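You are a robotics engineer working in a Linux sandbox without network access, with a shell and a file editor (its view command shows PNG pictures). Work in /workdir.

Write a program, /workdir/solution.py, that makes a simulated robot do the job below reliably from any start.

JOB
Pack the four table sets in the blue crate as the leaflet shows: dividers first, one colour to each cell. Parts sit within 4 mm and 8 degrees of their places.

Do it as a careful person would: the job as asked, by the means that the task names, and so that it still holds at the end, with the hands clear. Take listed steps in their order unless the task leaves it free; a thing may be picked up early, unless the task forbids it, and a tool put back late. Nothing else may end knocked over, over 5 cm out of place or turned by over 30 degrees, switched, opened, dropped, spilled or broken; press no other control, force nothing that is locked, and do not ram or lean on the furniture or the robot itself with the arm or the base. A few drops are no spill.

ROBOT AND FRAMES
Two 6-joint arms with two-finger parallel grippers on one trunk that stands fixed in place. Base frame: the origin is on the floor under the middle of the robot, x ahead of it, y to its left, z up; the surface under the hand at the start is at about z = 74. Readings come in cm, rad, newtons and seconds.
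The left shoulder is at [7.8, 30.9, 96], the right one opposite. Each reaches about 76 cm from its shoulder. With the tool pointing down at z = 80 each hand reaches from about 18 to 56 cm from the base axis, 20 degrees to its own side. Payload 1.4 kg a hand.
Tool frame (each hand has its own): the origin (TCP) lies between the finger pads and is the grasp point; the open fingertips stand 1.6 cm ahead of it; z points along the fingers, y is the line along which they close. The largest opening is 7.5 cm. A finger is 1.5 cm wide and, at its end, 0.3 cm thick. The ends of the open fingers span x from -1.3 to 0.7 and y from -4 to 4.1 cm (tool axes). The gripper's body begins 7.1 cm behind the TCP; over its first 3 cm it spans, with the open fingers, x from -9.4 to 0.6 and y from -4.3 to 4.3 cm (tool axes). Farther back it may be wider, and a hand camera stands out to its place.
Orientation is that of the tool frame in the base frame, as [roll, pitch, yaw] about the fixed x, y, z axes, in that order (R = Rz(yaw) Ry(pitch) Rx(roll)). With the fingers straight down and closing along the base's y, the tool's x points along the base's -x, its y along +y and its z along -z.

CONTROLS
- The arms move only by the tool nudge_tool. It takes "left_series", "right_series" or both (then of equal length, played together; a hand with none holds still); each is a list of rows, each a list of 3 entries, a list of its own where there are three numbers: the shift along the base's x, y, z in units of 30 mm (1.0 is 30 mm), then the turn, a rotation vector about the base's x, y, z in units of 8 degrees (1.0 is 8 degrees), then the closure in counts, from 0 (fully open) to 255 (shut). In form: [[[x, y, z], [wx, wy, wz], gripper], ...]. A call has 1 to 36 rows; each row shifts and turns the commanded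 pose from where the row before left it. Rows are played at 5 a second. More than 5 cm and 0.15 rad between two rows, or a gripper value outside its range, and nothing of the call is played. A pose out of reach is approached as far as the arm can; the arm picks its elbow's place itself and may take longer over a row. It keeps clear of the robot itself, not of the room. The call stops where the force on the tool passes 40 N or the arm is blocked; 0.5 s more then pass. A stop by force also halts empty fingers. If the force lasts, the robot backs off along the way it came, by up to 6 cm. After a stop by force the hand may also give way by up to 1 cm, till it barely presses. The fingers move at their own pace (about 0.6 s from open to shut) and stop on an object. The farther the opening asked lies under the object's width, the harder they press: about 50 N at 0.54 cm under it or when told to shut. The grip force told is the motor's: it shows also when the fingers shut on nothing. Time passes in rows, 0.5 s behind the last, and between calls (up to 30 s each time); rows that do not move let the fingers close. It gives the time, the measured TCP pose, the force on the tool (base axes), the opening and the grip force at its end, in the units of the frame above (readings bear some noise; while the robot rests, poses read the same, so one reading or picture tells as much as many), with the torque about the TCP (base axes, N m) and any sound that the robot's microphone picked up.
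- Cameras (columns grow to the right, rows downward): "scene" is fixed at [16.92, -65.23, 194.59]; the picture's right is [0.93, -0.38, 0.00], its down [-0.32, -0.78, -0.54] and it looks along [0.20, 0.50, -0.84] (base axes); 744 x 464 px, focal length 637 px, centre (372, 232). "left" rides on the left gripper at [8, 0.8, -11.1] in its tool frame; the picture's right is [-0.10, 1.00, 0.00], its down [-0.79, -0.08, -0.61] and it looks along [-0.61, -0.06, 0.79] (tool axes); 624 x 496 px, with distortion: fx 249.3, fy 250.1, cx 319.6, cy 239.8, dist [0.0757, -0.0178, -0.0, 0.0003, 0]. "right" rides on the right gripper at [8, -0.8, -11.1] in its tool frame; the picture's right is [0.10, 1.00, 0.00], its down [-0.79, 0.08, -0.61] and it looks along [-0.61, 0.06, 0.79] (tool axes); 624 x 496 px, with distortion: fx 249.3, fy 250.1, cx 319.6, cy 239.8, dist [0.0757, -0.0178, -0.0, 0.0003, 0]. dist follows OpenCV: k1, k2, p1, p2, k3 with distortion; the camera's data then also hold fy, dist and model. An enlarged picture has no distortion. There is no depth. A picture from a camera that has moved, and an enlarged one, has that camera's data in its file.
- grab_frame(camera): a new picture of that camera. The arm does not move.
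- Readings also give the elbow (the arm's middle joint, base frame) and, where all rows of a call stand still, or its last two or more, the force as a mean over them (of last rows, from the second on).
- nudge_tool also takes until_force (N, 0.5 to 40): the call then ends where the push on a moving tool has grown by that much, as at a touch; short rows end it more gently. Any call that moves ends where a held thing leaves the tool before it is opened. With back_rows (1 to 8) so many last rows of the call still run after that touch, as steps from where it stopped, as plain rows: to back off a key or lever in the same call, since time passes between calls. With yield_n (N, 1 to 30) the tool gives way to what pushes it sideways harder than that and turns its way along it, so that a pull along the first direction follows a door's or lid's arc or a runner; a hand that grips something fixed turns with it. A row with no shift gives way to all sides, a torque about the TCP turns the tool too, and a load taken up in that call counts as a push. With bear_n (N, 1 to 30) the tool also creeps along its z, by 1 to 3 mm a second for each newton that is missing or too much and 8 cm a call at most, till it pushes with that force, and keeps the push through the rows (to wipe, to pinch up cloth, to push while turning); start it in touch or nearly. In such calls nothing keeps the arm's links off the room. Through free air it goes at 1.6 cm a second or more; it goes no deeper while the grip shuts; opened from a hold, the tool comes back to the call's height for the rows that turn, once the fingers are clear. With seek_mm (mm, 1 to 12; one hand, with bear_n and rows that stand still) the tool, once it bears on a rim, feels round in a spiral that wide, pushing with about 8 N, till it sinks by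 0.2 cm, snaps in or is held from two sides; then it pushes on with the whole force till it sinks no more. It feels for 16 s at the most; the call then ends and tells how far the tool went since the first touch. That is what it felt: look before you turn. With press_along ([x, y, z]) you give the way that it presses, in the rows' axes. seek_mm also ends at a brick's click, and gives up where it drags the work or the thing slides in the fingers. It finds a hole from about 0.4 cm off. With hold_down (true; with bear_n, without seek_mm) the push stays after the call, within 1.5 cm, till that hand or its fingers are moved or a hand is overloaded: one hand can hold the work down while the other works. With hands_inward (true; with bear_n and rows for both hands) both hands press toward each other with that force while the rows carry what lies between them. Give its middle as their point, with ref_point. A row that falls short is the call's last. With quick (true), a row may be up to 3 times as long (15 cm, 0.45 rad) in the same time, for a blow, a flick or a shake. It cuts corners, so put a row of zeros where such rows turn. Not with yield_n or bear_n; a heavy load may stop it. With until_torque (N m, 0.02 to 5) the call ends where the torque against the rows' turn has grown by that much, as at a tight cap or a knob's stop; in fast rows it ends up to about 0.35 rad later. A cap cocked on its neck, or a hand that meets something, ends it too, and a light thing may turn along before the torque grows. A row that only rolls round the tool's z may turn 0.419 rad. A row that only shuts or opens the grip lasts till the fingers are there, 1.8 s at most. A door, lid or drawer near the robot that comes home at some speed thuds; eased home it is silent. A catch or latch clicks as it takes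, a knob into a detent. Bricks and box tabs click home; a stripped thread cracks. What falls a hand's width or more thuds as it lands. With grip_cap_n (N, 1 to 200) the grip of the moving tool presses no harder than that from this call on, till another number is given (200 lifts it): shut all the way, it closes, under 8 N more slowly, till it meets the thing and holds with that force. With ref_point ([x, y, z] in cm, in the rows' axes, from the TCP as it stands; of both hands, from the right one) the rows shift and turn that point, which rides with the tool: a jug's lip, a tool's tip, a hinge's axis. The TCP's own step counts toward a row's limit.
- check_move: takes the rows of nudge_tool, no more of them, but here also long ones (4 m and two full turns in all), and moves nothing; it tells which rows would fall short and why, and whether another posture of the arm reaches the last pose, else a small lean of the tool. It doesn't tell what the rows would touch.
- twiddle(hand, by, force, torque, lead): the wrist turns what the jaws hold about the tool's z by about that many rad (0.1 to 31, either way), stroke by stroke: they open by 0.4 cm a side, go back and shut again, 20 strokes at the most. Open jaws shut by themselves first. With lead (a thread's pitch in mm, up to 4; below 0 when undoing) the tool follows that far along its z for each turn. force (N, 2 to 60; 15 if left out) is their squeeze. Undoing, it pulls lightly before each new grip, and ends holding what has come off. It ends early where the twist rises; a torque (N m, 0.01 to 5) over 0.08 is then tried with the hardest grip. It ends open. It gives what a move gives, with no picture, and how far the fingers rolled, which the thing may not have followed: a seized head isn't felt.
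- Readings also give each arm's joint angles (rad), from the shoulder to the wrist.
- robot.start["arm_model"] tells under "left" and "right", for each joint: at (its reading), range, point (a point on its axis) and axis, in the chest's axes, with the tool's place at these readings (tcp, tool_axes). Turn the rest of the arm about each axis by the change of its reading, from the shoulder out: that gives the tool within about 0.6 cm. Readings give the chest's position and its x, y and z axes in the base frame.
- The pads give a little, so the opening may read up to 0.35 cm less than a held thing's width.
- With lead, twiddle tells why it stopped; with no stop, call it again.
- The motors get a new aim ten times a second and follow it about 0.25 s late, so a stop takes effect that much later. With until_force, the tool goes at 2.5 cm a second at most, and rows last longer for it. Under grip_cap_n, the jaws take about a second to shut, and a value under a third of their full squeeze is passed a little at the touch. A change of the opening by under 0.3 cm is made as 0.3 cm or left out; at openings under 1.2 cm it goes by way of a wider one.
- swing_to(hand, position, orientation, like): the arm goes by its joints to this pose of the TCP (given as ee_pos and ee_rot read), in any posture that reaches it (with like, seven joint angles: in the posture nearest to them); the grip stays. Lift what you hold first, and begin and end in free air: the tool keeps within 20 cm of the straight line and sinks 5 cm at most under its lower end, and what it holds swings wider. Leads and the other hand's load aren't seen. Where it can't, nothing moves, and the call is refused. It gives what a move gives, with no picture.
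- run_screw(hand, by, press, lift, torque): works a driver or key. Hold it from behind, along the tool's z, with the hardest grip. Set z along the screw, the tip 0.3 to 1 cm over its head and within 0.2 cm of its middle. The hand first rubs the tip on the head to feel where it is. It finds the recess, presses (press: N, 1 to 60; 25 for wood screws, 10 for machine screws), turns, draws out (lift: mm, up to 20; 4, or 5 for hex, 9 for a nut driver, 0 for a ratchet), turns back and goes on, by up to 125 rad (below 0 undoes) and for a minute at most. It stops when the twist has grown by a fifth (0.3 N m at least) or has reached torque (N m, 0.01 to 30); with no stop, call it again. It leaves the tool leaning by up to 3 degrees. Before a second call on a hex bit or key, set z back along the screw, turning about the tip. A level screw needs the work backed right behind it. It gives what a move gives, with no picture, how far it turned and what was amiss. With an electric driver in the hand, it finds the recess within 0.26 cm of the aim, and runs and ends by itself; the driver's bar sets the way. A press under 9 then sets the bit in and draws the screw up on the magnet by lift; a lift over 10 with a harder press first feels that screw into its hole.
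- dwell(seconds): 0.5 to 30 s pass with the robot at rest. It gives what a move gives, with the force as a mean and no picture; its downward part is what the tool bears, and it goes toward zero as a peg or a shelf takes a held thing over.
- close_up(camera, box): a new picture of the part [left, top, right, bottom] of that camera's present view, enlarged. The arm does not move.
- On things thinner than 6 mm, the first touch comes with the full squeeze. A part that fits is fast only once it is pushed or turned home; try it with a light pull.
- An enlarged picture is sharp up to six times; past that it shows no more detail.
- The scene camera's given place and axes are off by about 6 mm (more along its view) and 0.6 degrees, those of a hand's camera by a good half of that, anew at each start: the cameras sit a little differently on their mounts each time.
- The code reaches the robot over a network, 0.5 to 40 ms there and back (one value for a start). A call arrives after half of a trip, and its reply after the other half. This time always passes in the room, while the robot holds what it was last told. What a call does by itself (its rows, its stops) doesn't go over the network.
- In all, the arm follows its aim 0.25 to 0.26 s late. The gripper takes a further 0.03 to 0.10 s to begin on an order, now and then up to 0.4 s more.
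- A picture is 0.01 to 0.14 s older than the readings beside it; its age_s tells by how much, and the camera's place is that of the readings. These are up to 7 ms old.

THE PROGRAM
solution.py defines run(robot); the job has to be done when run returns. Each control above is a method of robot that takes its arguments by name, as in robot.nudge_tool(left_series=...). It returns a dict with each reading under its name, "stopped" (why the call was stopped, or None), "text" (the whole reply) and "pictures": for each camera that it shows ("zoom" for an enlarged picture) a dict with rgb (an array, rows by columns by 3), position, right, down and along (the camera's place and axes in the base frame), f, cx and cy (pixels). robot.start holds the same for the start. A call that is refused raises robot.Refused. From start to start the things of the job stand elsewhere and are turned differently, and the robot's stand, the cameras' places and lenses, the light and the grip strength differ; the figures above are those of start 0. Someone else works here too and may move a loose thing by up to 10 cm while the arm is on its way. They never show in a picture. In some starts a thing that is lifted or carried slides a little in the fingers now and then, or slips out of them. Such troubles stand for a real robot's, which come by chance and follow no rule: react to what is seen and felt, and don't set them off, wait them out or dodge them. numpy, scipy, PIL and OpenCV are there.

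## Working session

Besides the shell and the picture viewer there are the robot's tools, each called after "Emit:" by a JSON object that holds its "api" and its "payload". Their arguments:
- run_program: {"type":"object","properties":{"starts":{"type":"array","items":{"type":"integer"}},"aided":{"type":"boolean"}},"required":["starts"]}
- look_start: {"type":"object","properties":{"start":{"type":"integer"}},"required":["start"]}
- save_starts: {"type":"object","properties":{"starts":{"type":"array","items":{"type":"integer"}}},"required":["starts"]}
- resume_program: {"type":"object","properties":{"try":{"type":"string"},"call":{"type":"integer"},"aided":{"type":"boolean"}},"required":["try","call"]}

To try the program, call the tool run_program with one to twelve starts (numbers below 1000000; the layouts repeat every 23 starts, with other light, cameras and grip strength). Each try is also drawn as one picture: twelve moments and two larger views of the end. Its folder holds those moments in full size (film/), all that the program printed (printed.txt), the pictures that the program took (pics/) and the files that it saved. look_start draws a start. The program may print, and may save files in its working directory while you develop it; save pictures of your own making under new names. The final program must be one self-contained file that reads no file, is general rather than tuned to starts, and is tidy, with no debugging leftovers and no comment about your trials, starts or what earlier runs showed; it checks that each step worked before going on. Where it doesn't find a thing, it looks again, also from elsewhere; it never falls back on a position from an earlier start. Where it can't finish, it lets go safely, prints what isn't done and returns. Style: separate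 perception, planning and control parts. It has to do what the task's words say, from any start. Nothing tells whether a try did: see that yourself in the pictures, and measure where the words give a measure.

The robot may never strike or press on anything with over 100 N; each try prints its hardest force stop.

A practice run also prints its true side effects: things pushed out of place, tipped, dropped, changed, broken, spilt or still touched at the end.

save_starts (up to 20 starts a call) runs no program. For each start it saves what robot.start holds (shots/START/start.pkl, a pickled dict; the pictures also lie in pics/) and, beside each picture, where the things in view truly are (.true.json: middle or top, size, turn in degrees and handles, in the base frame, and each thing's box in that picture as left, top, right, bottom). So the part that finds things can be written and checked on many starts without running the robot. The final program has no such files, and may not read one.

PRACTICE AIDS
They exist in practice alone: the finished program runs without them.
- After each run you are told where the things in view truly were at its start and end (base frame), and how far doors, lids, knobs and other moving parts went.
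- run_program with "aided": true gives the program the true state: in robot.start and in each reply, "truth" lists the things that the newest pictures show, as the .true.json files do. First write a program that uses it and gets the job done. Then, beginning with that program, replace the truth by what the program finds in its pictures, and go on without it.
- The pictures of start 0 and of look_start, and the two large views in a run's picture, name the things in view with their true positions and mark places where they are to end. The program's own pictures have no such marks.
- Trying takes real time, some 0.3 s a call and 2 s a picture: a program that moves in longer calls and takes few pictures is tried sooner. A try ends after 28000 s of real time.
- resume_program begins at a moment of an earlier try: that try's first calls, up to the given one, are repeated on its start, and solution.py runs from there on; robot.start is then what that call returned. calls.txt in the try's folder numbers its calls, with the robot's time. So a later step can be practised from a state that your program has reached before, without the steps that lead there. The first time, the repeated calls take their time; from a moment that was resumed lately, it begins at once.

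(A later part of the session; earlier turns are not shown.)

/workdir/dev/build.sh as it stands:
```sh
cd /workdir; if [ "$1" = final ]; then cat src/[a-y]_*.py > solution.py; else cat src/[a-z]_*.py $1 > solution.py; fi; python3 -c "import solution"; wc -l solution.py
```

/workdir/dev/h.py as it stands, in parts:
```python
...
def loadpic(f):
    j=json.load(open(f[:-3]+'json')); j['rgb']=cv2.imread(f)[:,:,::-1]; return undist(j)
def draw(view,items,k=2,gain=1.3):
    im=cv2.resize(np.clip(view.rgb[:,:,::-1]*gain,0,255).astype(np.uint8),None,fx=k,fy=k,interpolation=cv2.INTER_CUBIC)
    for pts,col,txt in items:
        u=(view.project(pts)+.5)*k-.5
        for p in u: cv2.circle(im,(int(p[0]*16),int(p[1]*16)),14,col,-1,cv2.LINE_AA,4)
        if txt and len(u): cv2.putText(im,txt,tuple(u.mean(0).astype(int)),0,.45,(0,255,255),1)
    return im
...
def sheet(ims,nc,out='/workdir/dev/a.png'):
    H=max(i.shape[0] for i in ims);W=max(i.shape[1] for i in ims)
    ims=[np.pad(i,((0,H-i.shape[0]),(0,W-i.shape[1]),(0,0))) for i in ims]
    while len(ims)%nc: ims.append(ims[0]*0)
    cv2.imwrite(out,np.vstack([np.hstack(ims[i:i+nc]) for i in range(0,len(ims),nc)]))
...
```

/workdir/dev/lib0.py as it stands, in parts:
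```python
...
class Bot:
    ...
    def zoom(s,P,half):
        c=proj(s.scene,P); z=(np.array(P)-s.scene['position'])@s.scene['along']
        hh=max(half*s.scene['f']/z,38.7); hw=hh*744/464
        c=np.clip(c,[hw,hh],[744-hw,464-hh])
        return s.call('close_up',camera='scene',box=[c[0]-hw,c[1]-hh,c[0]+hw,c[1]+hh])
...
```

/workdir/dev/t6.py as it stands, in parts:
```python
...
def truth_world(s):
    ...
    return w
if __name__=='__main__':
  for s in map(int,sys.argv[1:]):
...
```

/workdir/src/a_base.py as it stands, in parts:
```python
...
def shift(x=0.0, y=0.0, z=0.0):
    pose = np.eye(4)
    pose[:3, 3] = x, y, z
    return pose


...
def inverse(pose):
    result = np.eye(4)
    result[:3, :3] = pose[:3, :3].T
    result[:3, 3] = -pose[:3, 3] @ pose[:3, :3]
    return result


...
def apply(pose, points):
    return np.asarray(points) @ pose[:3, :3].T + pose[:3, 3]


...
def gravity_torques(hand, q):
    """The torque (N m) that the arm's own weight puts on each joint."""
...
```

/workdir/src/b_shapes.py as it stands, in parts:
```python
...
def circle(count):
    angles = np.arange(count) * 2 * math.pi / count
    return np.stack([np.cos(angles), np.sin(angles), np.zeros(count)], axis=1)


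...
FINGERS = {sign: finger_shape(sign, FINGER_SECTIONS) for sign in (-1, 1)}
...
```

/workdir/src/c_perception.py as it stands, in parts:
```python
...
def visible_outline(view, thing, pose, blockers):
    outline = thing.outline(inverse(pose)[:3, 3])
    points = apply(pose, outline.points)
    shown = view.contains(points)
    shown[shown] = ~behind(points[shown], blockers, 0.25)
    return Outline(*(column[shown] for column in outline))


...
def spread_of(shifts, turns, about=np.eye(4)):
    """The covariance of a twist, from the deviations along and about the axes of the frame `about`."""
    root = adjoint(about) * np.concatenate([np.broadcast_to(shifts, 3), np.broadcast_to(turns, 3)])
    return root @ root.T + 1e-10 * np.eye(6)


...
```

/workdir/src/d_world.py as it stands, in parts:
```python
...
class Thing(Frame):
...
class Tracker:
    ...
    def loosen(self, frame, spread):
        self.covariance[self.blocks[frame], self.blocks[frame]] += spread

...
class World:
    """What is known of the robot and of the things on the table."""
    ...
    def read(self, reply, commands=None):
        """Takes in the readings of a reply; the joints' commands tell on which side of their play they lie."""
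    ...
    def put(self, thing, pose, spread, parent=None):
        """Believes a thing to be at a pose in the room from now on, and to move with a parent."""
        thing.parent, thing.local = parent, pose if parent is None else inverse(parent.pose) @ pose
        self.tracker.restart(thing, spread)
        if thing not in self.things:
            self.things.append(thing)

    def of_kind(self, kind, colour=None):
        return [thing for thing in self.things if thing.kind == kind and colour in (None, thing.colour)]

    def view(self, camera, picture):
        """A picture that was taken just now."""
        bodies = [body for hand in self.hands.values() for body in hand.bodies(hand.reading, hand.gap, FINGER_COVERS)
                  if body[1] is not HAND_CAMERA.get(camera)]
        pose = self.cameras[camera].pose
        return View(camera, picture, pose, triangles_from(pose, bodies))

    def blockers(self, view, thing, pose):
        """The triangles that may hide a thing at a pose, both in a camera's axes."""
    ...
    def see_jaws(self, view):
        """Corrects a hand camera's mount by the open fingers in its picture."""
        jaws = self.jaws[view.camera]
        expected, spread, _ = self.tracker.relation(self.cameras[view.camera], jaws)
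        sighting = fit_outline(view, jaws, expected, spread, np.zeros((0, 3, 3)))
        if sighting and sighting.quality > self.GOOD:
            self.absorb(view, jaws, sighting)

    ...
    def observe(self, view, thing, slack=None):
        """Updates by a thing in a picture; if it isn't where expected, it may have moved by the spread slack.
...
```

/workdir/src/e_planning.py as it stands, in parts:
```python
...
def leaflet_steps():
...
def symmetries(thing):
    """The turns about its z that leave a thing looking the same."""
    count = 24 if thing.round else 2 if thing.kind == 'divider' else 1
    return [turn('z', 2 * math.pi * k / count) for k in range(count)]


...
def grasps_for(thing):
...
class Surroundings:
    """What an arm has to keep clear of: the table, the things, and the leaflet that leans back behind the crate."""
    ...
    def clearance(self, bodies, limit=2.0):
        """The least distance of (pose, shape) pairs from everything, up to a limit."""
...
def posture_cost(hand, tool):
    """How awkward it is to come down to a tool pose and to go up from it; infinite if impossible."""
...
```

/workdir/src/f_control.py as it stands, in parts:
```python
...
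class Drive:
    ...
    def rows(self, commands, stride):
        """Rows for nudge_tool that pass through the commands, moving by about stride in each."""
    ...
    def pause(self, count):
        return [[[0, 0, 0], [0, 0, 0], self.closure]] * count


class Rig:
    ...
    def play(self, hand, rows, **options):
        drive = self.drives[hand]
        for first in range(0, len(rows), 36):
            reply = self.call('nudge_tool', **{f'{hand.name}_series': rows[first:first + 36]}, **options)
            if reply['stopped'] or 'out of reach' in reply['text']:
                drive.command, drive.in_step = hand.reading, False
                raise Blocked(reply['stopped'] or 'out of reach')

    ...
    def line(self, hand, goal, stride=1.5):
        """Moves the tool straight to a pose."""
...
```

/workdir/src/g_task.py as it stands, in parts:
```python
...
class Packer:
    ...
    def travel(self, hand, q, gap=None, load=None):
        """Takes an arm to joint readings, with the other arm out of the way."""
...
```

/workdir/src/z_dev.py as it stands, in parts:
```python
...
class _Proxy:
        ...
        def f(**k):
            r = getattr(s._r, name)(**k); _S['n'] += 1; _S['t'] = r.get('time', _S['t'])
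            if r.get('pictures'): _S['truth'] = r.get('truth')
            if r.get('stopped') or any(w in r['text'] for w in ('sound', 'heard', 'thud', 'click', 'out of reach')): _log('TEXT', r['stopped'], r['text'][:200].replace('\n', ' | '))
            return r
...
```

View /workdir/dev/a.png

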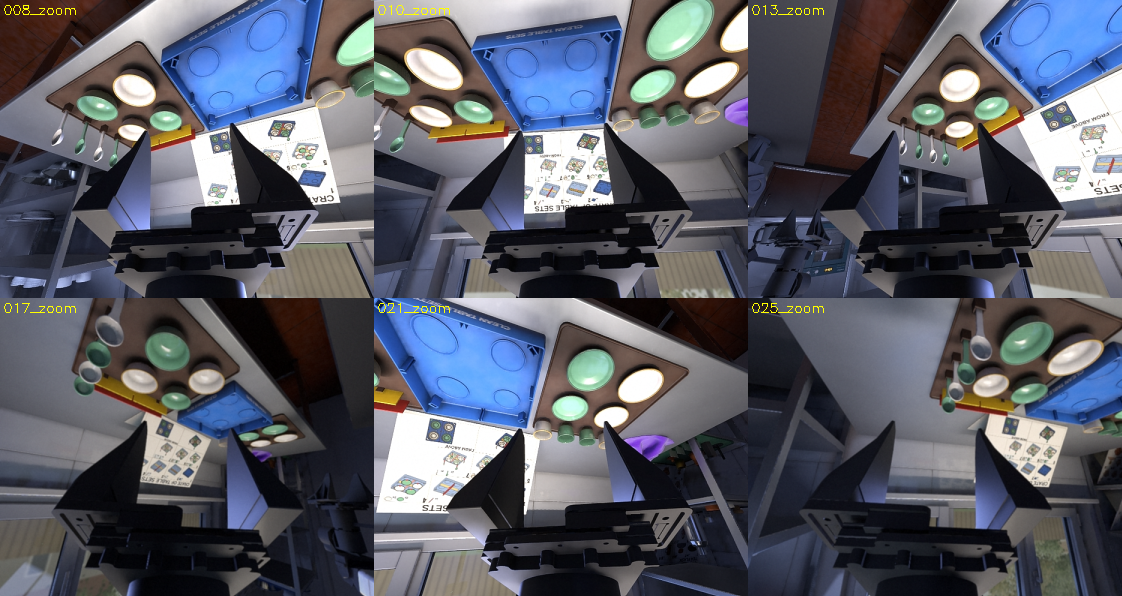

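```bash
cd /workdir; cat > dev/t8.py <<'E'
exec(open('/workdir/dev/h.py').read())
st,ev=pickle.load(open(sys.argv[1]+'/events.pkl','rb'))
for e in ev:
    if e[0]=='follow' and e[2]==sys.argv[2]:
        _,n,h,q0,goal,cmd,q,hd=e
        print('%3d'%n,' | '.join('%6.1f %6.1f'%(np.clip((q[j]-q0[j])*1000,-999,999),(cmd[j]-q[j])*1000) for j in range(6)),gravity_torques(h,q)[1:5].round(1))
E
python3 dev/t8.py runs/010_start3 right
```

```text
  4 -999.0   -8.1 | -362.1  -19.0 |  259.7   12.4 |  -20.7   -9.5 |   15.8    4.9 |  -24.3   -6.7 [ 4.5  5.3  0.2 -0. ]
 23  999.0    6.7 |  828.3   21.5 | -834.9  -17.3 |  -68.8  -14.9 |  -23.6   12.1 |    1.7    9.8 [11.2  5.5  0.4  0. ]
 25  211.1   10.2 |  160.7   26.0 | -220.3  -20.5 |  179.1   11.4 |  206.5   17.0 | -999.0  -11.8 [11.8  5.2  0.2 -0.1]
 27 -417.4   -9.1 |  -12.4  -26.9 |   17.4    8.1 |   -5.7  -10.3 | -356.3  -14.8 |  999.0   11.1 [11.8  5.2  0.2  0.1]
 29 -324.0   -6.2 | -410.2  -26.0 |  626.3   11.3 | -114.7   -7.9 |  176.0   11.8 |   88.4   14.2 [ 8.9  5.  -0.  -0. ]
 31 -156.8   -7.6 |  228.3   22.0 | -366.4  -18.0 |  141.4    6.2 |    5.1    9.4 | -999.0  -11.3 [10.5  5.1 -0.  -0. ]
 33 -110.5  -10.5 | -373.2  -22.0 |  579.6   14.7 | -194.2   -8.6 |   -6.8  -11.9 |  543.6   10.9 [ 7.7  5.  -0.1 -0. ]
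 37   78.5    6.2 |  529.2   24.9 | -474.9  -17.2 |  -74.1   -6.4 |  -89.7  -13.7 | -999.0  -14.3 [11.4  4.9 -0.   0.1]
 39    2.0    5.7 |   53.4   31.0 |   -2.8  -20.1 |  -24.8   -5.9 |  -24.1  -10.5 |   -7.5  -11.3 [11.5  4.8 -0.1  0.1]
 41    5.1    7.5 |   49.5   18.1 |   37.5   17.4 |  -71.5  -13.8 |   21.1   14.6 |   11.2    9.4 [11.6  4.7 -0.1  0.1]
 42    3.3    7.1 |  -10.7  -32.5 |   10.8   15.2 |  -10.8  -10.2 |    6.0   13.7 |    0.5    9.0 [11.6  4.7 -0.1  0.1]
 43    2.6    4.5 |  -15.4  -24.9 |   -2.0  -16.8 |    2.0   10.2 |    2.0   11.7 |   -0.8    9.8 [11.6  4.7 -0.1  0.1]
 44   -4.1   -6.4 |    2.2   29.8 |    0.3  -21.3 |   -0.2   10.4 |   -2.7  -11.1 |    3.4    6.3 [11.6  4.7 -0.1  0.1]
 47   -3.4   -7.6 |  -85.1  -32.6 |  -89.9  -20.1 |  158.4   13.8 |    4.1    9.4 |   -8.6  -12.0 [11.4  5.  -0.   0.1]
 50  710.9    3.8 |  135.8    9.6 | -275.7   14.7 |   54.3  -18.4 |   43.1    9.0 |  714.3    7.5 [12.3  5.2  0.1  0. ]
 52    1.5    7.3 |   -5.5  -30.3 |   47.7   24.1 |  -46.0  -20.8 |   -0.1   13.2 |    5.3    9.6 [12.3  5.2  0.1  0. ]
 55    3.6    7.9 |    4.9   20.9 |   42.5   10.3 |  -38.3   -9.7 |    4.1   13.3 |    3.5    7.7 [12.3  5.2  0.1  0. ]
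 56    2.4    5.5 |    2.0   20.7 |   -4.7  -24.1 |    5.1   16.3 |    5.1    8.3 |    0.1    7.7 [12.3  5.2  0.1  0. ]
 57   -5.4   -3.7 |    0.3   20.4 |   -2.5  -30.3 |    5.0   18.4 |   -4.9  -10.5 |   -0.2    7.9 [12.3  5.2  0.1  0. ]
 58    0.2   -3.9 |    0.2   20.2 |   -8.2  -28.2 |    5.6   14.8 |   -0.1  -13.2 |    0.8    7.1 [12.3  5.2  0.1  0. ]
 60   -0.5   -6.0 |   -1.3   31.2 |   22.6   23.5 |  -16.5  -38.8 |    3.1  -16.3 |   -1.0    8.1 [12.2  5.1  0.1  0. ]
 61    3.5   -9.5 |    5.6   78.7 |   53.5   43.8 |  -77.9  -94.2 |    1.2  -20.0 |    2.3    7.1 [12.3  5.1  0.1  0. ]
 64   -1.6   -5.6 |  -59.1  -39.7 |  -89.4   -6.0 |  148.1    7.9 |   -3.1  -11.8 |   -0.3    7.0 [12.3  5.1  0.1  0. ]
 67 -812.3   -8.4 |   16.6   17.3 |  -74.4   -4.5 |  127.5  -16.8 | -335.0  -16.1 | -813.0  -13.5 [12.3  5.  -0.   0.3]
 69   -0.6   -9.3 |    5.6   26.3 |   84.2   12.0 |  -92.3   -9.1 |   -2.4  -15.2 |   -7.5  -17.7 [12.2  5.  -0.   0.3]
 71   -1.1   -8.2 |   66.0   18.9 |  -12.2  -15.3 |  -26.4   -7.9 |   -2.5  -15.3 |   -8.2  -12.3 [12.4  4.9 -0.1  0.3]
 72    0.7   -8.9 |  -13.7  -27.7 |  -10.4   -8.6 |   10.3    5.6 |    0.6  -15.9 |    5.9    8.7 [12.4  4.9 -0.1  0.3]
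 73   -0.9   -8.0 |    7.4   21.7 |    8.8   18.0 |   -8.2  -10.4 |   -1.8  -14.1 |    4.7    7.5 [12.4  4.9 -0.1  0.3]
 76   -0.3   -7.3 |  -86.9  -26.5 |  -97.2  -23.6 |  171.5   12.6 |   10.8    7.5 |   -6.5  -10.5 [12.2  5.  -0.   0.2]
 79  908.1    8.4 | -186.9   15.4 |  377.1   10.6 | -404.8   -9.3 |  701.1   18.7 |  999.0   14.1 [11.4  5.3  0.3 -0.2]
 81    6.0   10.1 |    6.0   18.9 |   12.4    7.7 |  -20.9   -7.4 |    5.8   16.5 |   10.0    9.9 [11.5  5.3  0.3 -0.2]
 82    0.5   11.4 |    0.4   18.4 |   -1.2  -21.4 |    0.5   16.3 |   -2.6  -13.0 |   -5.3  -11.4 [11.5  5.3  0.3 -0.2]
 85    1.8   10.9 |    7.7   18.3 |    9.3    9.5 |  -20.2   -7.3 |    0.1  -13.2 |   -6.3  -12.4 [11.5  5.2  0.3 -0.2]
 87    2.2    8.7 |    5.3   33.3 |    5.2   14.5 |  -13.9  -20.4 |   -0.1  -13.1 |   -1.9  -12.2 [11.5  5.2  0.4 -0.2]
 88   -3.3   -4.9 |   32.5   71.8 |   27.3   40.2 |  -68.1  -68.8 |    9.3  -22.4 |   -8.9   -3.3 [11.6  5.2  0.4 -0.2]
 91    5.3    5.0 |  -69.3  -31.3 |  -89.4   -7.0 |  158.9    6.7 |   -3.9   -8.4 |    4.5    8.6 [11.6  5.2  0.3 -0.2]
 94 -999.0  -20.7 | -952.0  -14.5 |  607.8   13.1 |  377.8  -13.1 | -323.8  -18.2 | -812.9  -23.7 [ 4.5  5.3  0.2 -0. ]
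```

```bash
cd /workdir; cat > dev/x2.py <<'E'
def _pack(p):
    h=p.world.hands['right']; rig=p.rig; d=rig.drives[h]
    p.travel(h,np.array([-0.3,0.7,1.1,1.1,1.5,0.2]))
    rec=[]
    def st(dq,n=1):
        rig.play(h,d.rows([d.command+dq],3)+d.pause(n)); rec.append((_S['t'],d.command.copy(),h.reading.copy(),np.array(_S['reply']['right_force'])))
    sg=np.array([1,-1,1,-1,1,1.])
    for size,cnt in ((.002,60),(-.002,60),(.006,25),(-.006,25),(.02,12),(-.02,12)):
        for i in range(cnt): st(sg*size)
        st(0*sg,5)
    _pk.dump(rec,open('stair.pkl','wb'))
Packer.pack=_pack
E
sh dev/build.sh dev/x2.py
```

```text
1661 solution.py
```

Emit:
{"api": "run_program", "payload": {"starts": [3], "aided": true}}

```text
start 3: the program ran to its end; ended at 203 s after 204 calls; force stops 0; side effects: none; picture: runs/011_start3/film.png
truly, at the start (base frame, cm): blue crate middle [39.5, 7.0, 76.3], turned -90.0 degrees; yellow divider middle [51.5, -24.0, 76.5], turned -90.0 degrees; red divider middle [54.8, -24.0, 76.5], turned -90.0 degrees; white side dish middle [29.7, 44.2, 75.6], turned -90.0 degrees; white soup bowl middle [29.5, -14.5, 76.7], turned -90.0 degrees; white tasting cup middle [52.5, 48.5, 77.2], turned -90.0 degrees; white soup spoon middle [28.0, -36.8, 80.7], turned -90.0 degrees; green side dish middle [29.7, 30.7, 75.6], turned -90.0 degrees; green soup bowl middle [29.5, -26.3, 76.7], turned -90.0 degrees; green tasting cup middle [52.5, 40.7, 77.2], turned -90.0 degrees; green soup spoon middle [33.6, -36.8, 80.7], turned -90.0 degrees; white side dish middle [42.2, 44.2, 75.6], turned -90.0 degrees; white soup bowl middle [41.7, -26.3, 76.7], turned -90.0 degrees; white tasting cup middle [52.5, 25.1, 77.2],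 turned -90.0 degrees; white soup spoon middle [39.2, -36.8, 80.7], turned -90.0 degrees; green side dish middle [42.2, 30.7, 75.6], turned -90.0 degrees
truly, at the end (base frame, cm): blue crate middle [39.5, 7.0, 76.3], turned -90.0 degrees; yellow divider middle [51.5, -24.0, 76.5], turned -90.0 degrees; red divider middle [54.8, -24.0, 76.5], turned -90.0 degrees; white side dish middle [29.7, 44.2, 75.6], turned -90.0 degrees; white soup bowl middle [29.5, -14.5, 76.7], turned -90.0 degrees; white tasting cup middle [52.5, 48.5, 77.2], turned -90.0 degrees; white soup spoon middle [28.0, -36.8, 80.7], turned -90.0 degrees; green side dish middle [29.7, 30.7, 75.6], turned -90.0 degrees; green soup bowl middle [29.5, -26.3, 76.7], turned -90.0 degrees; green tasting cup middle [52.5, 40.7, 77.2], turned -90.0 degrees; green soup spoon middle [33.6, -36.8, 80.7], turned -90.0 degrees; white side dish middle [42.2, 44.2, 75.6], turned -90.0 degrees; white soup bowl middle [41.7, -26.3, 76.7], turned -90.0 degrees; white tasting cup middle [52.5, 25.1, 77.2], turned -90.0 degrees; white soup spoon middle [39.2, -36.8, 80.7], turned -90.0 degrees; green side dish middle [42.2, 30.7, 75.6], turned -90.0 degrees
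real 210 s cpu 1
```

```bash
cd /workdir; python3 -c "import matplotlib; print(matplotlib.__version__)"; cat > dev/t9.py <<'E'
import pickle,numpy as np,cv2
r=pickle.load(open('/workdir/runs/011_start3/stair.pkl','rb'))
c=np.array([x[1] for x in r])*1000;q=np.array([x[2] for x in r])*1000
im=np.full((6*150,1400,3),255,np.uint8)
seg=np.repeat(range(6),[61,61,26,26,13,13]);cols=[(255,0,0),(255,0,0),(0,140,0),(0,140,0),(0,0,255),(0,0,255)]
sg=np.array([1,-1,1,-1,1,1.])
for j in range(6):
    x=(q[:,j]-q[0,j])*sg[j];y=(c[:,j]-q[:,j])*sg[j];s=70/abs(y).max()
    cv2.line(im,(0,j*150+75),(1400,j*150+75),(200,200,200)); cv2.putText(im,'j%d max %.0f'%(j,abs(y).max()),(1250,j*150+70),0,.5,(0,0,0))
    P=np.c_[60+x*5,j*150+75-y*s].astype(int)
    for i in range(1,len(P)): cv2.line(im,tuple(P[i-1]),tuple(P[i]),cols[seg[i]],1,cv2.LINE_AA); cv2.circle(im,tuple(P[i]),2,cols[seg[i]],-1)
cv2.imwrite('/workdir/dev/a.png',im)
E
python3 dev/t9.py
```

```text
Traceback (most recent call last):
  File "<string>", line 1, in <module>
    import matplotlib; print(matplotlib.__version__)
    ^^^^^^^^^^^^^^^^^
ModuleNotFoundError: No module named 'matplotlib'
```

View /workdir/dev/a.png

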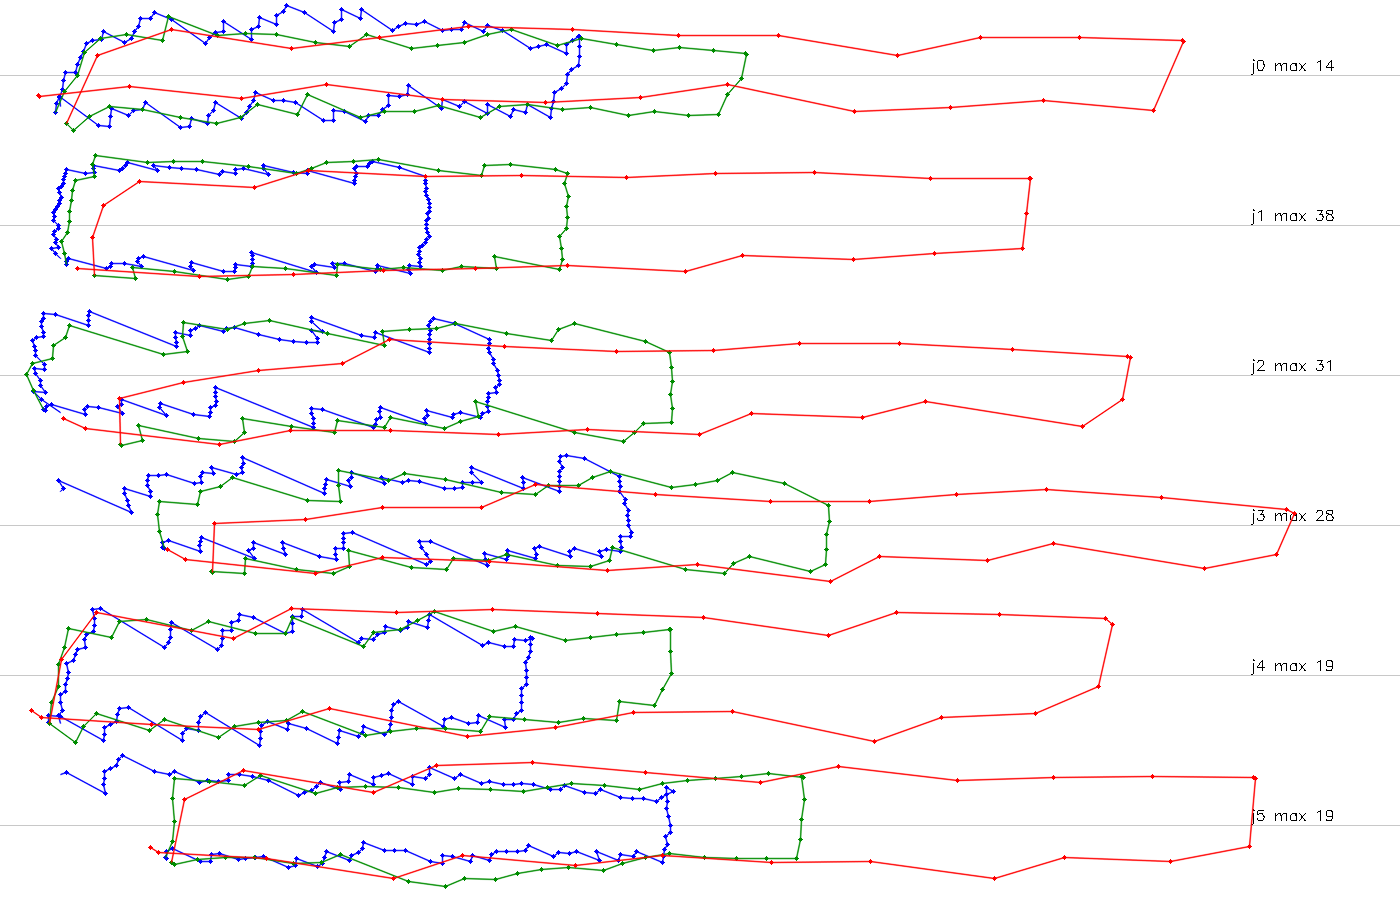

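```bash
cd /workdir; cat > dev/t9.py <<'E'
exec(open('/workdir/dev/h.py').read())
r=pickle.load(open('/workdir/runs/011_start3/stair.pkl','rb'))
c=np.array([x[1] for x in r])*1000;q=np.array([x[2] for x in r])*1000
for i in list(range(1,50))+list(range(170,188)):
    print(i,' '.join('%5.1f'%v for v in q[i]-q[i-1]),'|',' '.join('%4.0f'%v for v in c[i]-q[i]))
E
python3 dev/t9.py
```

```text
1  -0.0   1.0  -3.7  -0.7  -0.4   1.3 |   -4   16  -11  -15  -11   15
2   0.4   0.8  -1.6   1.1   0.8   7.7 |   -3   13   -7  -18  -10    9
3   0.3  -1.5   2.5 -14.7  -0.4  -0.3 |   -1   12   -8   -5   -8   11
4   0.4   0.6  -0.9   0.7  -0.1   0.2 |    0   10   -5   -8   -5   13
5   2.0  -0.2  -0.1   0.1   1.0  -0.0 |    0    8   -2  -10   -5   15
6   0.4   0.6  -1.0   0.6   0.1   1.2 |    2    5    1  -12   -3   16
7   0.5  -0.1  -0.1   0.0   0.4   1.2 |    4    3    3  -15   -1   17
8   0.8  -0.8   2.0  -5.2   0.2   0.4 |    5    2    3  -11    1   18
9   0.5   0.0   0.0  -0.1  -0.4   0.7 |    6    0    5  -13    3   19
10   1.4   0.9  -1.8   0.7   1.3   6.6 |    7   -3    8  -16    4   15
11   1.7  -0.1  -0.2  -0.1   0.4   2.8 |    7   -5   11  -18    6   14
12   0.4   0.1  -0.1  -0.1   0.5   1.1 |    9   -7   13  -20    7   15
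13   4.2  -0.3  -0.4  -1.9   1.6   5.1 |    7   -8   15  -20    7   12
14   1.3  -0.3   0.8  -1.8  -0.3   1.5 |    7  -10   16  -20   10   12
15   0.6  -0.5   1.4  -5.5   0.5   2.3 |    9  -12   17  -17   11   12
16   0.9   0.0  -0.0  -1.4   1.3   1.9 |   10  -14   19  -17   12   12
17   0.4  -0.4  -0.4   0.2   0.3   0.2 |   11  -15   21  -19   14   14
18   2.1   0.5  -0.1  -0.5   0.1   2.1 |   11  -18   23  -21   16   14
19   0.8   0.1   0.4  -2.1  -0.4   2.7 |   13  -20   25  -21   18   13
20   3.4  -0.6  -0.1   0.4   1.6   3.1 |   11  -21   27  -23   18   12
21   6.8  -0.3   2.5  -5.1  12.8   6.1 |    6  -23   26  -20    8    8
22   0.8   0.1   6.5  -1.1   0.8   1.1 |    8  -25   22  -21    9    9
23   1.1  -0.2  -0.0   0.1   0.4   1.5 |    9  -27   24  -23   10   10
24   1.7  -0.2   0.0  -0.3  -0.0   0.9 |    9  -28   26  -25   13   11
25  -0.0  -0.1   0.2   0.2   0.2   0.9 |   11  -30   28  -27   14   12
26   5.7  -3.8  17.4 -16.5   9.3   4.0 |    7  -28   12  -13    7   10
27  -0.1  -1.9   0.1   0.0   0.8  -0.1 |    9  -29   14  -15    8   12
28   1.5   0.2  -0.2  -0.2   0.2   1.7 |   10  -31   16  -16   10   12
29   0.2   0.1  -0.1  -0.1  -0.0   0.1 |   12  -33   19  -18   12   14
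30   3.3  -5.2   3.0  -5.0   1.8   4.7 |   10  -30   18  -15   12   11
31   0.1  -0.7   0.0   0.5  -0.0   0.1 |   12  -31   20  -18   14   13
32   1.3  -0.6   0.9  -0.7   1.4   1.6 |   13  -32   21  -19   15   14
33   0.7  -0.3   0.8   0.2   0.4   1.4 |   14  -34   22  -21   17   14
34   3.5  -5.9   4.8  -6.7   2.7   4.9 |   13  -30   19  -17   16   11
35   5.9   0.7   0.7   0.6   6.5  -0.1 |    9  -33   20  -19   11   13
36   0.1  -3.2   1.6  -4.3   1.4   2.6 |   11  -32   21  -17   12   13
37   1.5  -2.4   4.7  -1.3  -0.1   0.8 |   11  -31   18  -18   14   14
38   0.0  -2.8   4.3  -2.1   0.0   0.0 |   13  -30   16  -18   16   16
39   3.8  -4.6   2.9  -5.0   1.8   4.9 |   11  -28   15  -15   16   13
40   0.2  -0.6   2.5  -2.2   0.2   1.1 |   13  -29   14  -14   18   14
41   6.1  -2.7   2.2  -1.6  11.2   4.2 |    9  -28   14  -15    9   12
42   1.2  -0.0   0.0   0.0   0.7   1.6 |   10  -30   16  -17   10   12
43   1.5  -1.5  -1.3  -2.0   2.3   2.9 |   10  -31   19  -17   10   11
44   2.1  -5.1   2.3  -1.8   0.8   1.9 |   10  -28   19  -17   11   11
45   1.5   1.0  -2.2   2.0   1.4   1.6 |   11  -31   23  -21   12   12
46   3.7   0.0  -0.0  -0.0   0.2   2.4 |    9  -33   25  -23   13   11
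47   1.8  -6.1   9.9 -10.2   3.1   3.5 |    9  -29   17  -15   12   10
48   2.0  -2.6   2.7   0.0   1.3   1.9 |    9  -28   17  -17   13   10
49   0.6  -0.1   0.1   0.1   0.2   0.8 |   11  -30   19  -19   15   11
170  -6.6   8.4 -12.0  10.2 -10.7  -5.9 |   -6   23  -22   14  -11   -9
171  -4.1  -0.5   0.7   0.2  -2.6  -5.5 |   -8   30  -29   19  -14  -10
172  -3.2   8.2  -4.1   6.6  -1.5  -4.5 |  -11   27  -31   19  -19  -11
173  -1.3  -0.1  -0.2  -0.3  -5.2  -0.6 |  -10   27  -31   19  -13  -10
174   6.1   0.5  -0.2  -0.4   2.4   2.5 |    4    7  -10   -0    4    7
175  14.9  -2.2  12.8 -18.1   7.0  11.9 |    9  -11   -3   -2   17   15
176  23.8  -7.2  15.0 -15.4  27.3  26.0 |    5  -24    2   -7   10    9
177  17.7 -23.1  16.9 -19.7  11.6  12.6 |    8  -21    5   -7   18   17
178  17.8 -10.8   9.3 -10.8  21.1  19.2 |   10  -30   16  -16   17   17
179  20.7 -23.3  23.1 -24.1  19.0  22.7 |    9  -26   13  -12   18   15
180  21.2 -19.3  22.4 -23.1  21.2  23.0 |    8  -27   10   -9   17   12
181  20.0 -20.8  19.3 -19.8  21.1  15.6 |    8  -26   11   -9   16   16
182  23.9 -17.9  17.1 -17.2  25.0  23.8 |    4  -28   14  -12   11   12
183  16.5 -19.9  20.0 -18.0  13.7  19.1 |    8  -29   14  -14   17   13
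184  20.0 -23.1  22.7 -23.0  20.6  19.8 |    8  -25   11  -11   17   13
185  20.5 -19.9  23.0 -25.1  21.2  20.2 |    7  -26    8   -6   15   13
186   0.3  -0.1   0.5  -1.5   1.5   0.4 |    7  -25    8   -5   14   13
187  -6.0   0.9  -1.5   3.5  -2.8  -1.1 |   -7   -6  -11   12   -3   -6
```

```bash
cd /workdir; cat > dev/rp.py <<'E'
exec(open('/workdir/dev/h.py').read())
def replay(run,until=10**9,hook=None):
    run='/workdir/runs/'+run
    st,ev=pickle.load(open(run+'/events.pkl','rb')); w=World(st); files=sorted(glob.glob(run+'/pics/*zoom.png'),key=lambda f:int(f.split('/')[-1].split('_')[0]))
    T={};V={};k=0
    for e in ev:
        if e[0] in('read','view') and e[1]>until: break
        if e[0]=='read': w.read(e[2],{w.hands[n]:q for n,q in e[3].items()})
        elif e[0]=='put':
            _,i,kind,col,local,sp,par=e
            if hook and hook(w,e,V,T)=='stop': break
            t=T.setdefault(i,Thing(kind,col))
            if kind=='crate': w.crate=t
            p=None if par is None else w.hands.get(par,w.crate)
            w.put(t,local if p is None else p.pose@local,sp,p)
        elif e[0]=='view':
            v=V[e[1]]=w.view(e[2],loadpic(files[k])); v.truth=e[3]; v.n=e[1]; k+=1
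            if len(V)>24: V.pop(min(V))
        elif e[0]=='jaws': w.see_jaws(V[e[1]])
        elif e[0]=='loosen': w.tracker.loosen(T[e[1]],e[2])
        elif e[0]=='forget': w.forget(T[e[1]])
        elif e[0]=='observe':
            if hook and hook(w,e,V,T)=='stop': break
            v=V[e[1]]; w.observe(v,T[e[2]],e[3]); v.local=inverse(w.crate.pose)@v.pose
    return w,V,T
def overlay(w,view,k=1,gain=1.3,extra=[]):
    it=[]
    for t,P,c in [(t,t.pose,(255,0,255)) for t in w.things]+[(t,P,(0,255,255)) for t,P in extra]:
        pose=inverse(view.pose)@P
        o=visible_outline(view,t,pose,w.blockers(view,t,pose)); it.append((apply(pose,o.points),c,''))
    im=draw(view,it,k,gain); cv2.putText(im,str(getattr(view,'n','')),(5,20),0,.7,(0,255,255),2); return im
E
cat > dev/t10.py <<'E'
exec(open('/workdir/dev/rp.py').read())
w,V,T=replay('010_start3',36)
for t in w.things: print(t,t.pose[:3,3],end='; ')
print(w.hands['left'].errors*1000,w.hands['right'].errors*1000,sep='\n')
sheet([overlay(w,V[n],.8) for n in(15,17,19,21,30,32,34,36)],3)
E
python3 dev/t10.py
```

```text
blue crate [39.59  7.29 74.  ]; white cup [52.75 25.53 74.4 ]; green dish [42.18 31.09 74.4 ]; white dish [42.04 44.68 74.41]; white cup [52.86 49.61 74.4 ]; green cup [52.66 33.37 74.4 ]; green cup [52.72 41.48 74.4 ]; green bowl [ 42.2  -14.29  74.4 ]; white dish [29.49 44.57 74.4 ]; yellow divider [ 52.15 -23.79  74.4 ]; white bowl [ 42.31 -26.14  74.4 ]; white bowl [ 29.99 -14.43  74.4 ]; green dish [29.54 30.82 74.4 ]; green bowl [ 30.25 -26.42  74.4 ]; red divider [ 55.3  -23.67  74.4 ]; green spoon [ 33.97 -37.16  74.4 ]; [[-12.35  13.2   -6.9   28.85 -20.58   9.74]
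 [ -3.28   0.2    1.2    0.2    0.02   4.21]
 [  0.     0.48   0.85   1.58  -0.04   0.  ]
 [ -3.95  -3.23   0.75  -1.05  -2.5   -4.15]
 [ -0.33  -1.23  -0.4    2.85  -3.01   2.14]]
[[  3.7  -11.71   6.13 -22.58  -8.54  52.97]
 [ -0.61   1.14  -0.97  -1.01  -1.75  -1.78]
 [  0.     0.96   0.15   8.86   6.9    0.  ]
 [ -0.78  -3.26  -2.5    0.59  -0.72  -0.33]
 [  1.66   0.79  -0.68  -2.14  -1.07  -0.16]]
```

View /workdir/dev/a.png

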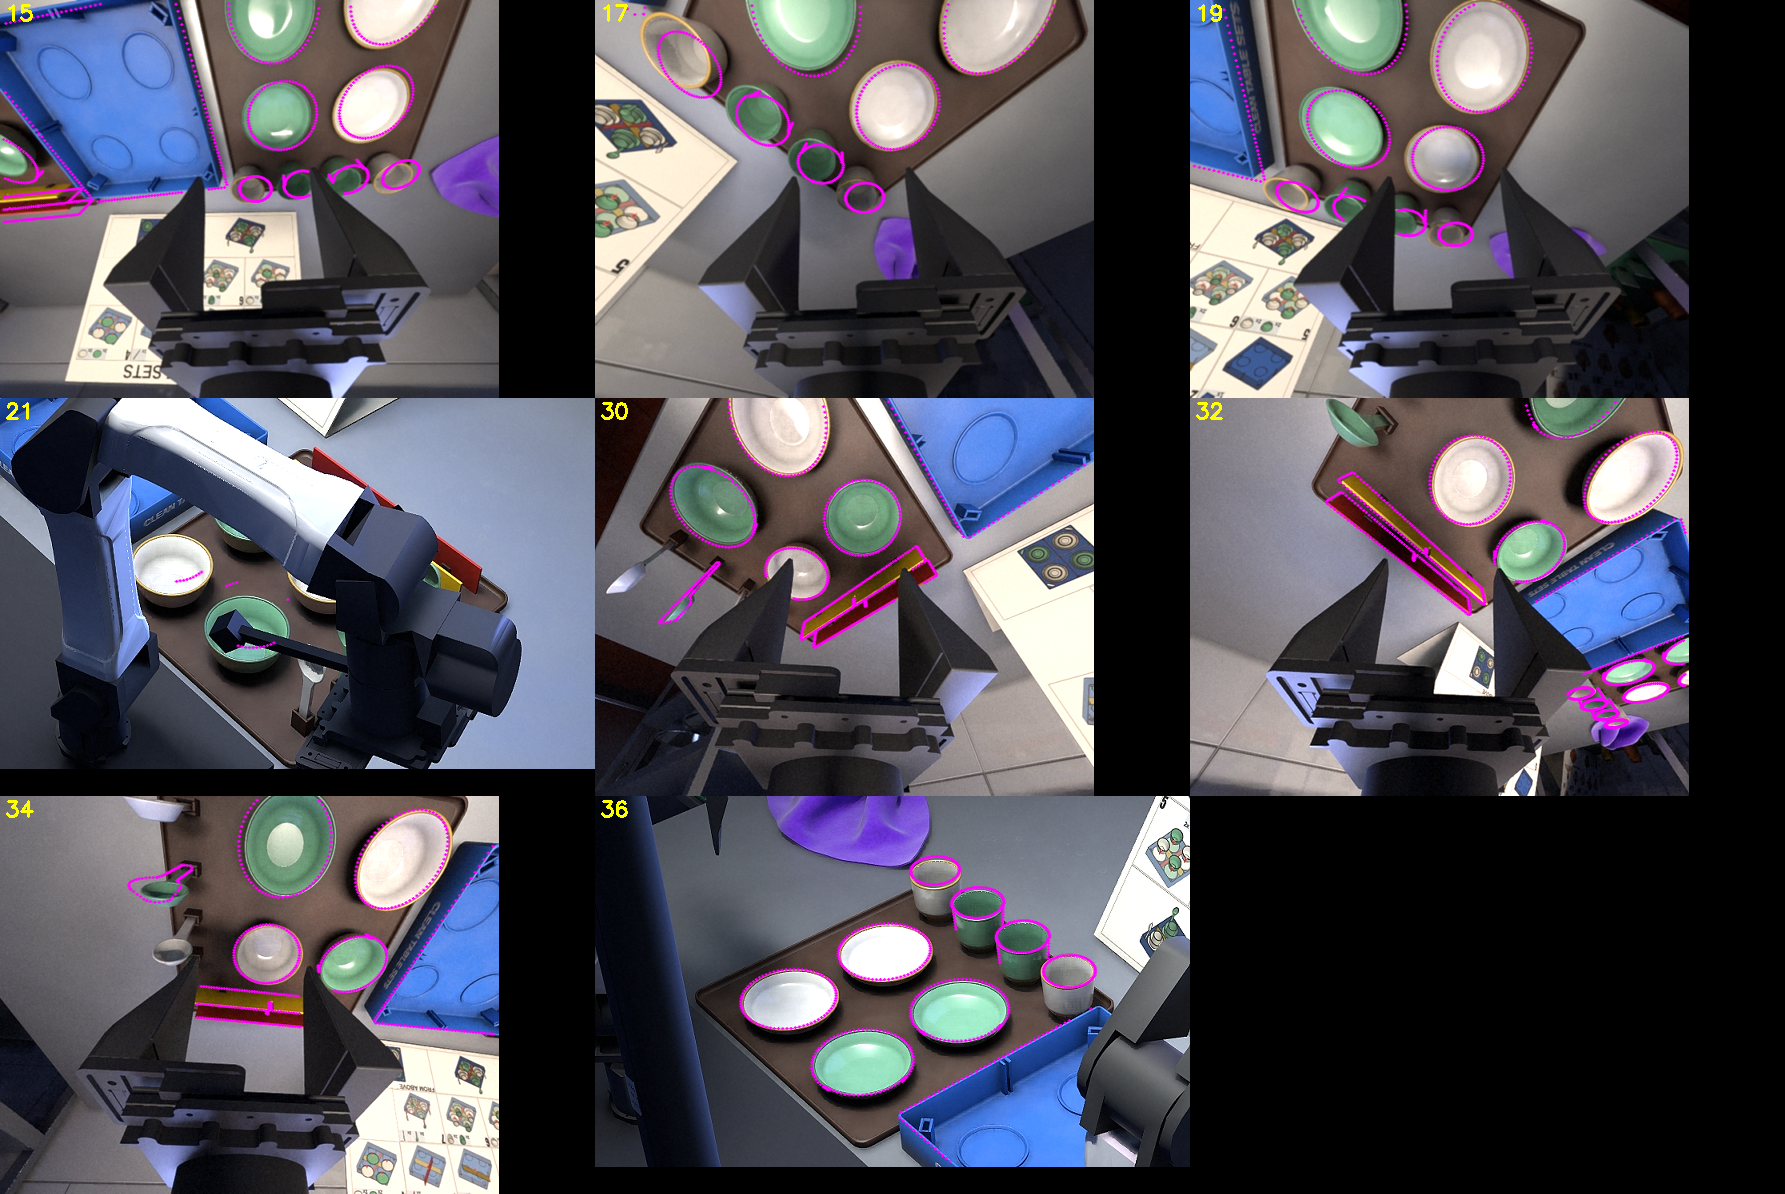

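```bash
cd /workdir; cat > dev/t7.py <<'E'
exec(open('/workdir/dev/t6.py').read().split("if __name__")[0])
for s in (3,12):
  w=truth_world(s); st=leaflet_steps()
  for p in st[0]+st[1]: w.put(w.of_kind(p.kind,p.colour)[0],w.crate.pose@p.local,spread_of(.1,.01),w.crate)
  h=w.hands['left']; t=w.of_kind('dish')[0]; g=list(grasps_for(t))[0]
  for p in st[2]:
    S=Surroundings(w,[t]); o=''
    for sp in symmetries(t):
        T=w.crate.pose@p.local@sp@g.holding; b=[(T@shift(y=k*g.exit_gap/2),FINGERS[k]) for k in(-1,1)]
        o+=' %s%4.1f'%('*' if posture_cost(h,T)<9 else ' ',S.clearance(b))
    print(p.local[:2,3].round(),o)
  for t in w.of_kind('dish'):
    S=Surroundings(w,[t]); o=''
    for sp in symmetries(t):
        T=t.pose@sp@g.holding; b=[(T@shift(y=k*g.entry_gap/2),FINGERS[k]) for k in(-1,1)]
        o+=' %s%4.1f'%('*' if posture_cost(h,T)<9 else ' ',S.clearance(b))
    print(t.pose[:2,3].round(),o)
E
python3 dev/t7.py
```

```text
[6. 6.]  *-0.2 *-0.4 *-0.4 *-0.4 *-0.4 *-0.4   0.0  -0.3  -0.4  -0.4  -0.2  -0.4  -0.2  -0.4  -0.3  -0.2  -0.4  -0.4  -0.2  -0.4  -0.4  -0.4 *-0.4 *-0.4
[ 6. -6.]  * 0.0 *-0.3 *-0.4 *-0.4 *-0.4  -0.4   0.0  -0.3  -0.4  -0.4  -0.4  -0.4  -0.2  -0.4  -0.4  -0.4  -0.4  -0.4  -0.2  -0.4  -0.4  -0.4 *-0.4 *-0.4
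[-6.  6.]  *-0.2 *-0.4 *-0.4 *-0.4 *-0.4 *-0.4  -0.2  -0.4  -0.4  -0.4  -0.2  -0.4  -0.2  -0.4 *-0.3 *-0.2 *-0.2 *-0.4 *-0.2 *-0.4 *-0.3 *-0.2 *-0.4 *-0.4
[-6. -6.]  * 0.0 *-0.3 *-0.4 *-0.4 *-0.4  -0.4  -0.2  -0.4  -0.4  -0.4  -0.4  -0.4  -0.2  -0.4  -0.4  -0.4  -0.2  -0.4  -0.2 *-0.4 *-0.3 *-0.2 *-0.4 *-0.4
[30. 44.]  * 0.9 * 0.9 * 0.9 * 0.9 * 0.9 * 0.9 * 0.9 * 0.9 * 0.9 * 0.9   0.9   0.9   0.9   0.9   0.9   0.9   0.9   0.5 * 0.5 * 0.4 * 0.7 * 0.9 * 0.9 * 0.9
[30. 31.]  * 0.9 * 0.9 * 0.9 * 0.9 * 0.9   0.9   0.9   0.9   0.9   0.9   0.9   0.9   0.9   0.9   0.9   0.9 * 0.9 * 0.5 * 0.5 * 0.4 * 0.7 * 0.9 * 0.9 * 0.9
[42. 44.]  * 0.9 * 0.9 * 0.9 * 0.9 * 0.9 * 0.5 * 0.5 * 0.4 * 0.7   0.9   0.9   0.9   0.9   0.9   0.9   0.6  -0.7  -0.7  -0.6  -0.7  -0.7  -0.7  -0.3 * 0.9
[42. 31.]  * 0.9 * 0.9 * 0.9 * 0.9 * 0.9 * 0.5 * 0.5 * 0.4   0.7   0.9   0.9   0.9   0.9   0.9   0.9  -0.1  -0.4  -0.5  -0.7  -0.7  -0.7 *-0.5 * 0.5 * 0.6
[6. 6.]  *-0.2 *-0.4 *-0.4 *-0.4 *-0.4 *-0.4 * 0.0  -0.3  -0.4  -0.4  -0.2  -0.4  -0.2  -0.4  -0.3  -0.2  -0.4  -0.4  -0.2  -0.4  -0.5  -0.4  -0.4 *-0.4
[ 6. -6.]  * 0.0 *-0.3 *-0.4 *-0.4 *-0.4 *-0.4   0.0  -0.3  -0.4  -0.4  -0.4  -0.4  -0.2  -0.4  -0.4  -0.4  -0.4  -0.4  -0.2  -0.4  -0.5  -0.4  -0.4 *-0.4
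[-6.  6.]  *-0.2 *-0.4 *-0.4 *-0.4 *-0.4 *-0.4 *-0.2  -0.4  -0.4  -0.4  -0.2  -0.4  -0.2  -0.4  -0.3  -0.2 *-0.2  -0.4 *-0.2 *-0.4 *-0.3 *-0.2 *-0.4 *-0.4
[-6. -6.]  * 0.0 *-0.3 *-0.4 *-0.4 *-0.4 *-0.4  -0.2  -0.4  -0.4  -0.4  -0.4  -0.4  -0.2  -0.4  -0.4  -0.4  -0.2  -0.4  -0.2  -0.4 *-0.3 *-0.2 *-0.4 *-0.4
[33. 54.]  * 0.9 * 0.9 * 0.9 * 0.9 * 0.9 * 0.9 * 0.9 * 0.9 * 0.9 * 0.9   0.9   0.9   0.9   0.9   0.9   0.9   0.9   0.5   0.5   0.4   0.7   0.9   0.9   0.9
[32. 40.]  * 0.9 * 0.9 * 0.9 * 0.9 * 0.9   0.9   0.9   0.9   0.9   0.9   0.8   0.9   0.9   0.9 * 0.9 * 0.9 * 0.9 * 0.9 * 0.9 * 0.9 * 0.9 * 0.9 * 0.9 * 0.9
[46. 54.]    0.9   0.9 * 0.9 * 0.9 * 0.9 * 0.5 * 0.5 * 0.4 * 0.7 * 0.9   0.9   0.9   0.9   0.9   0.9   0.6  -0.7  -0.7  -0.7  -0.6  -0.7  -0.7  -0.3   0.9
[46. 41.]  * 0.9 * 0.9 * 0.9 * 0.9 * 0.9 * 0.9 * 0.9 * 0.9 * 0.9   0.9   0.9   0.9   0.9   0.9   0.9  -0.0  -0.4  -0.5  -0.7  -0.7  -0.6  -0.6   0.5   0.7
```

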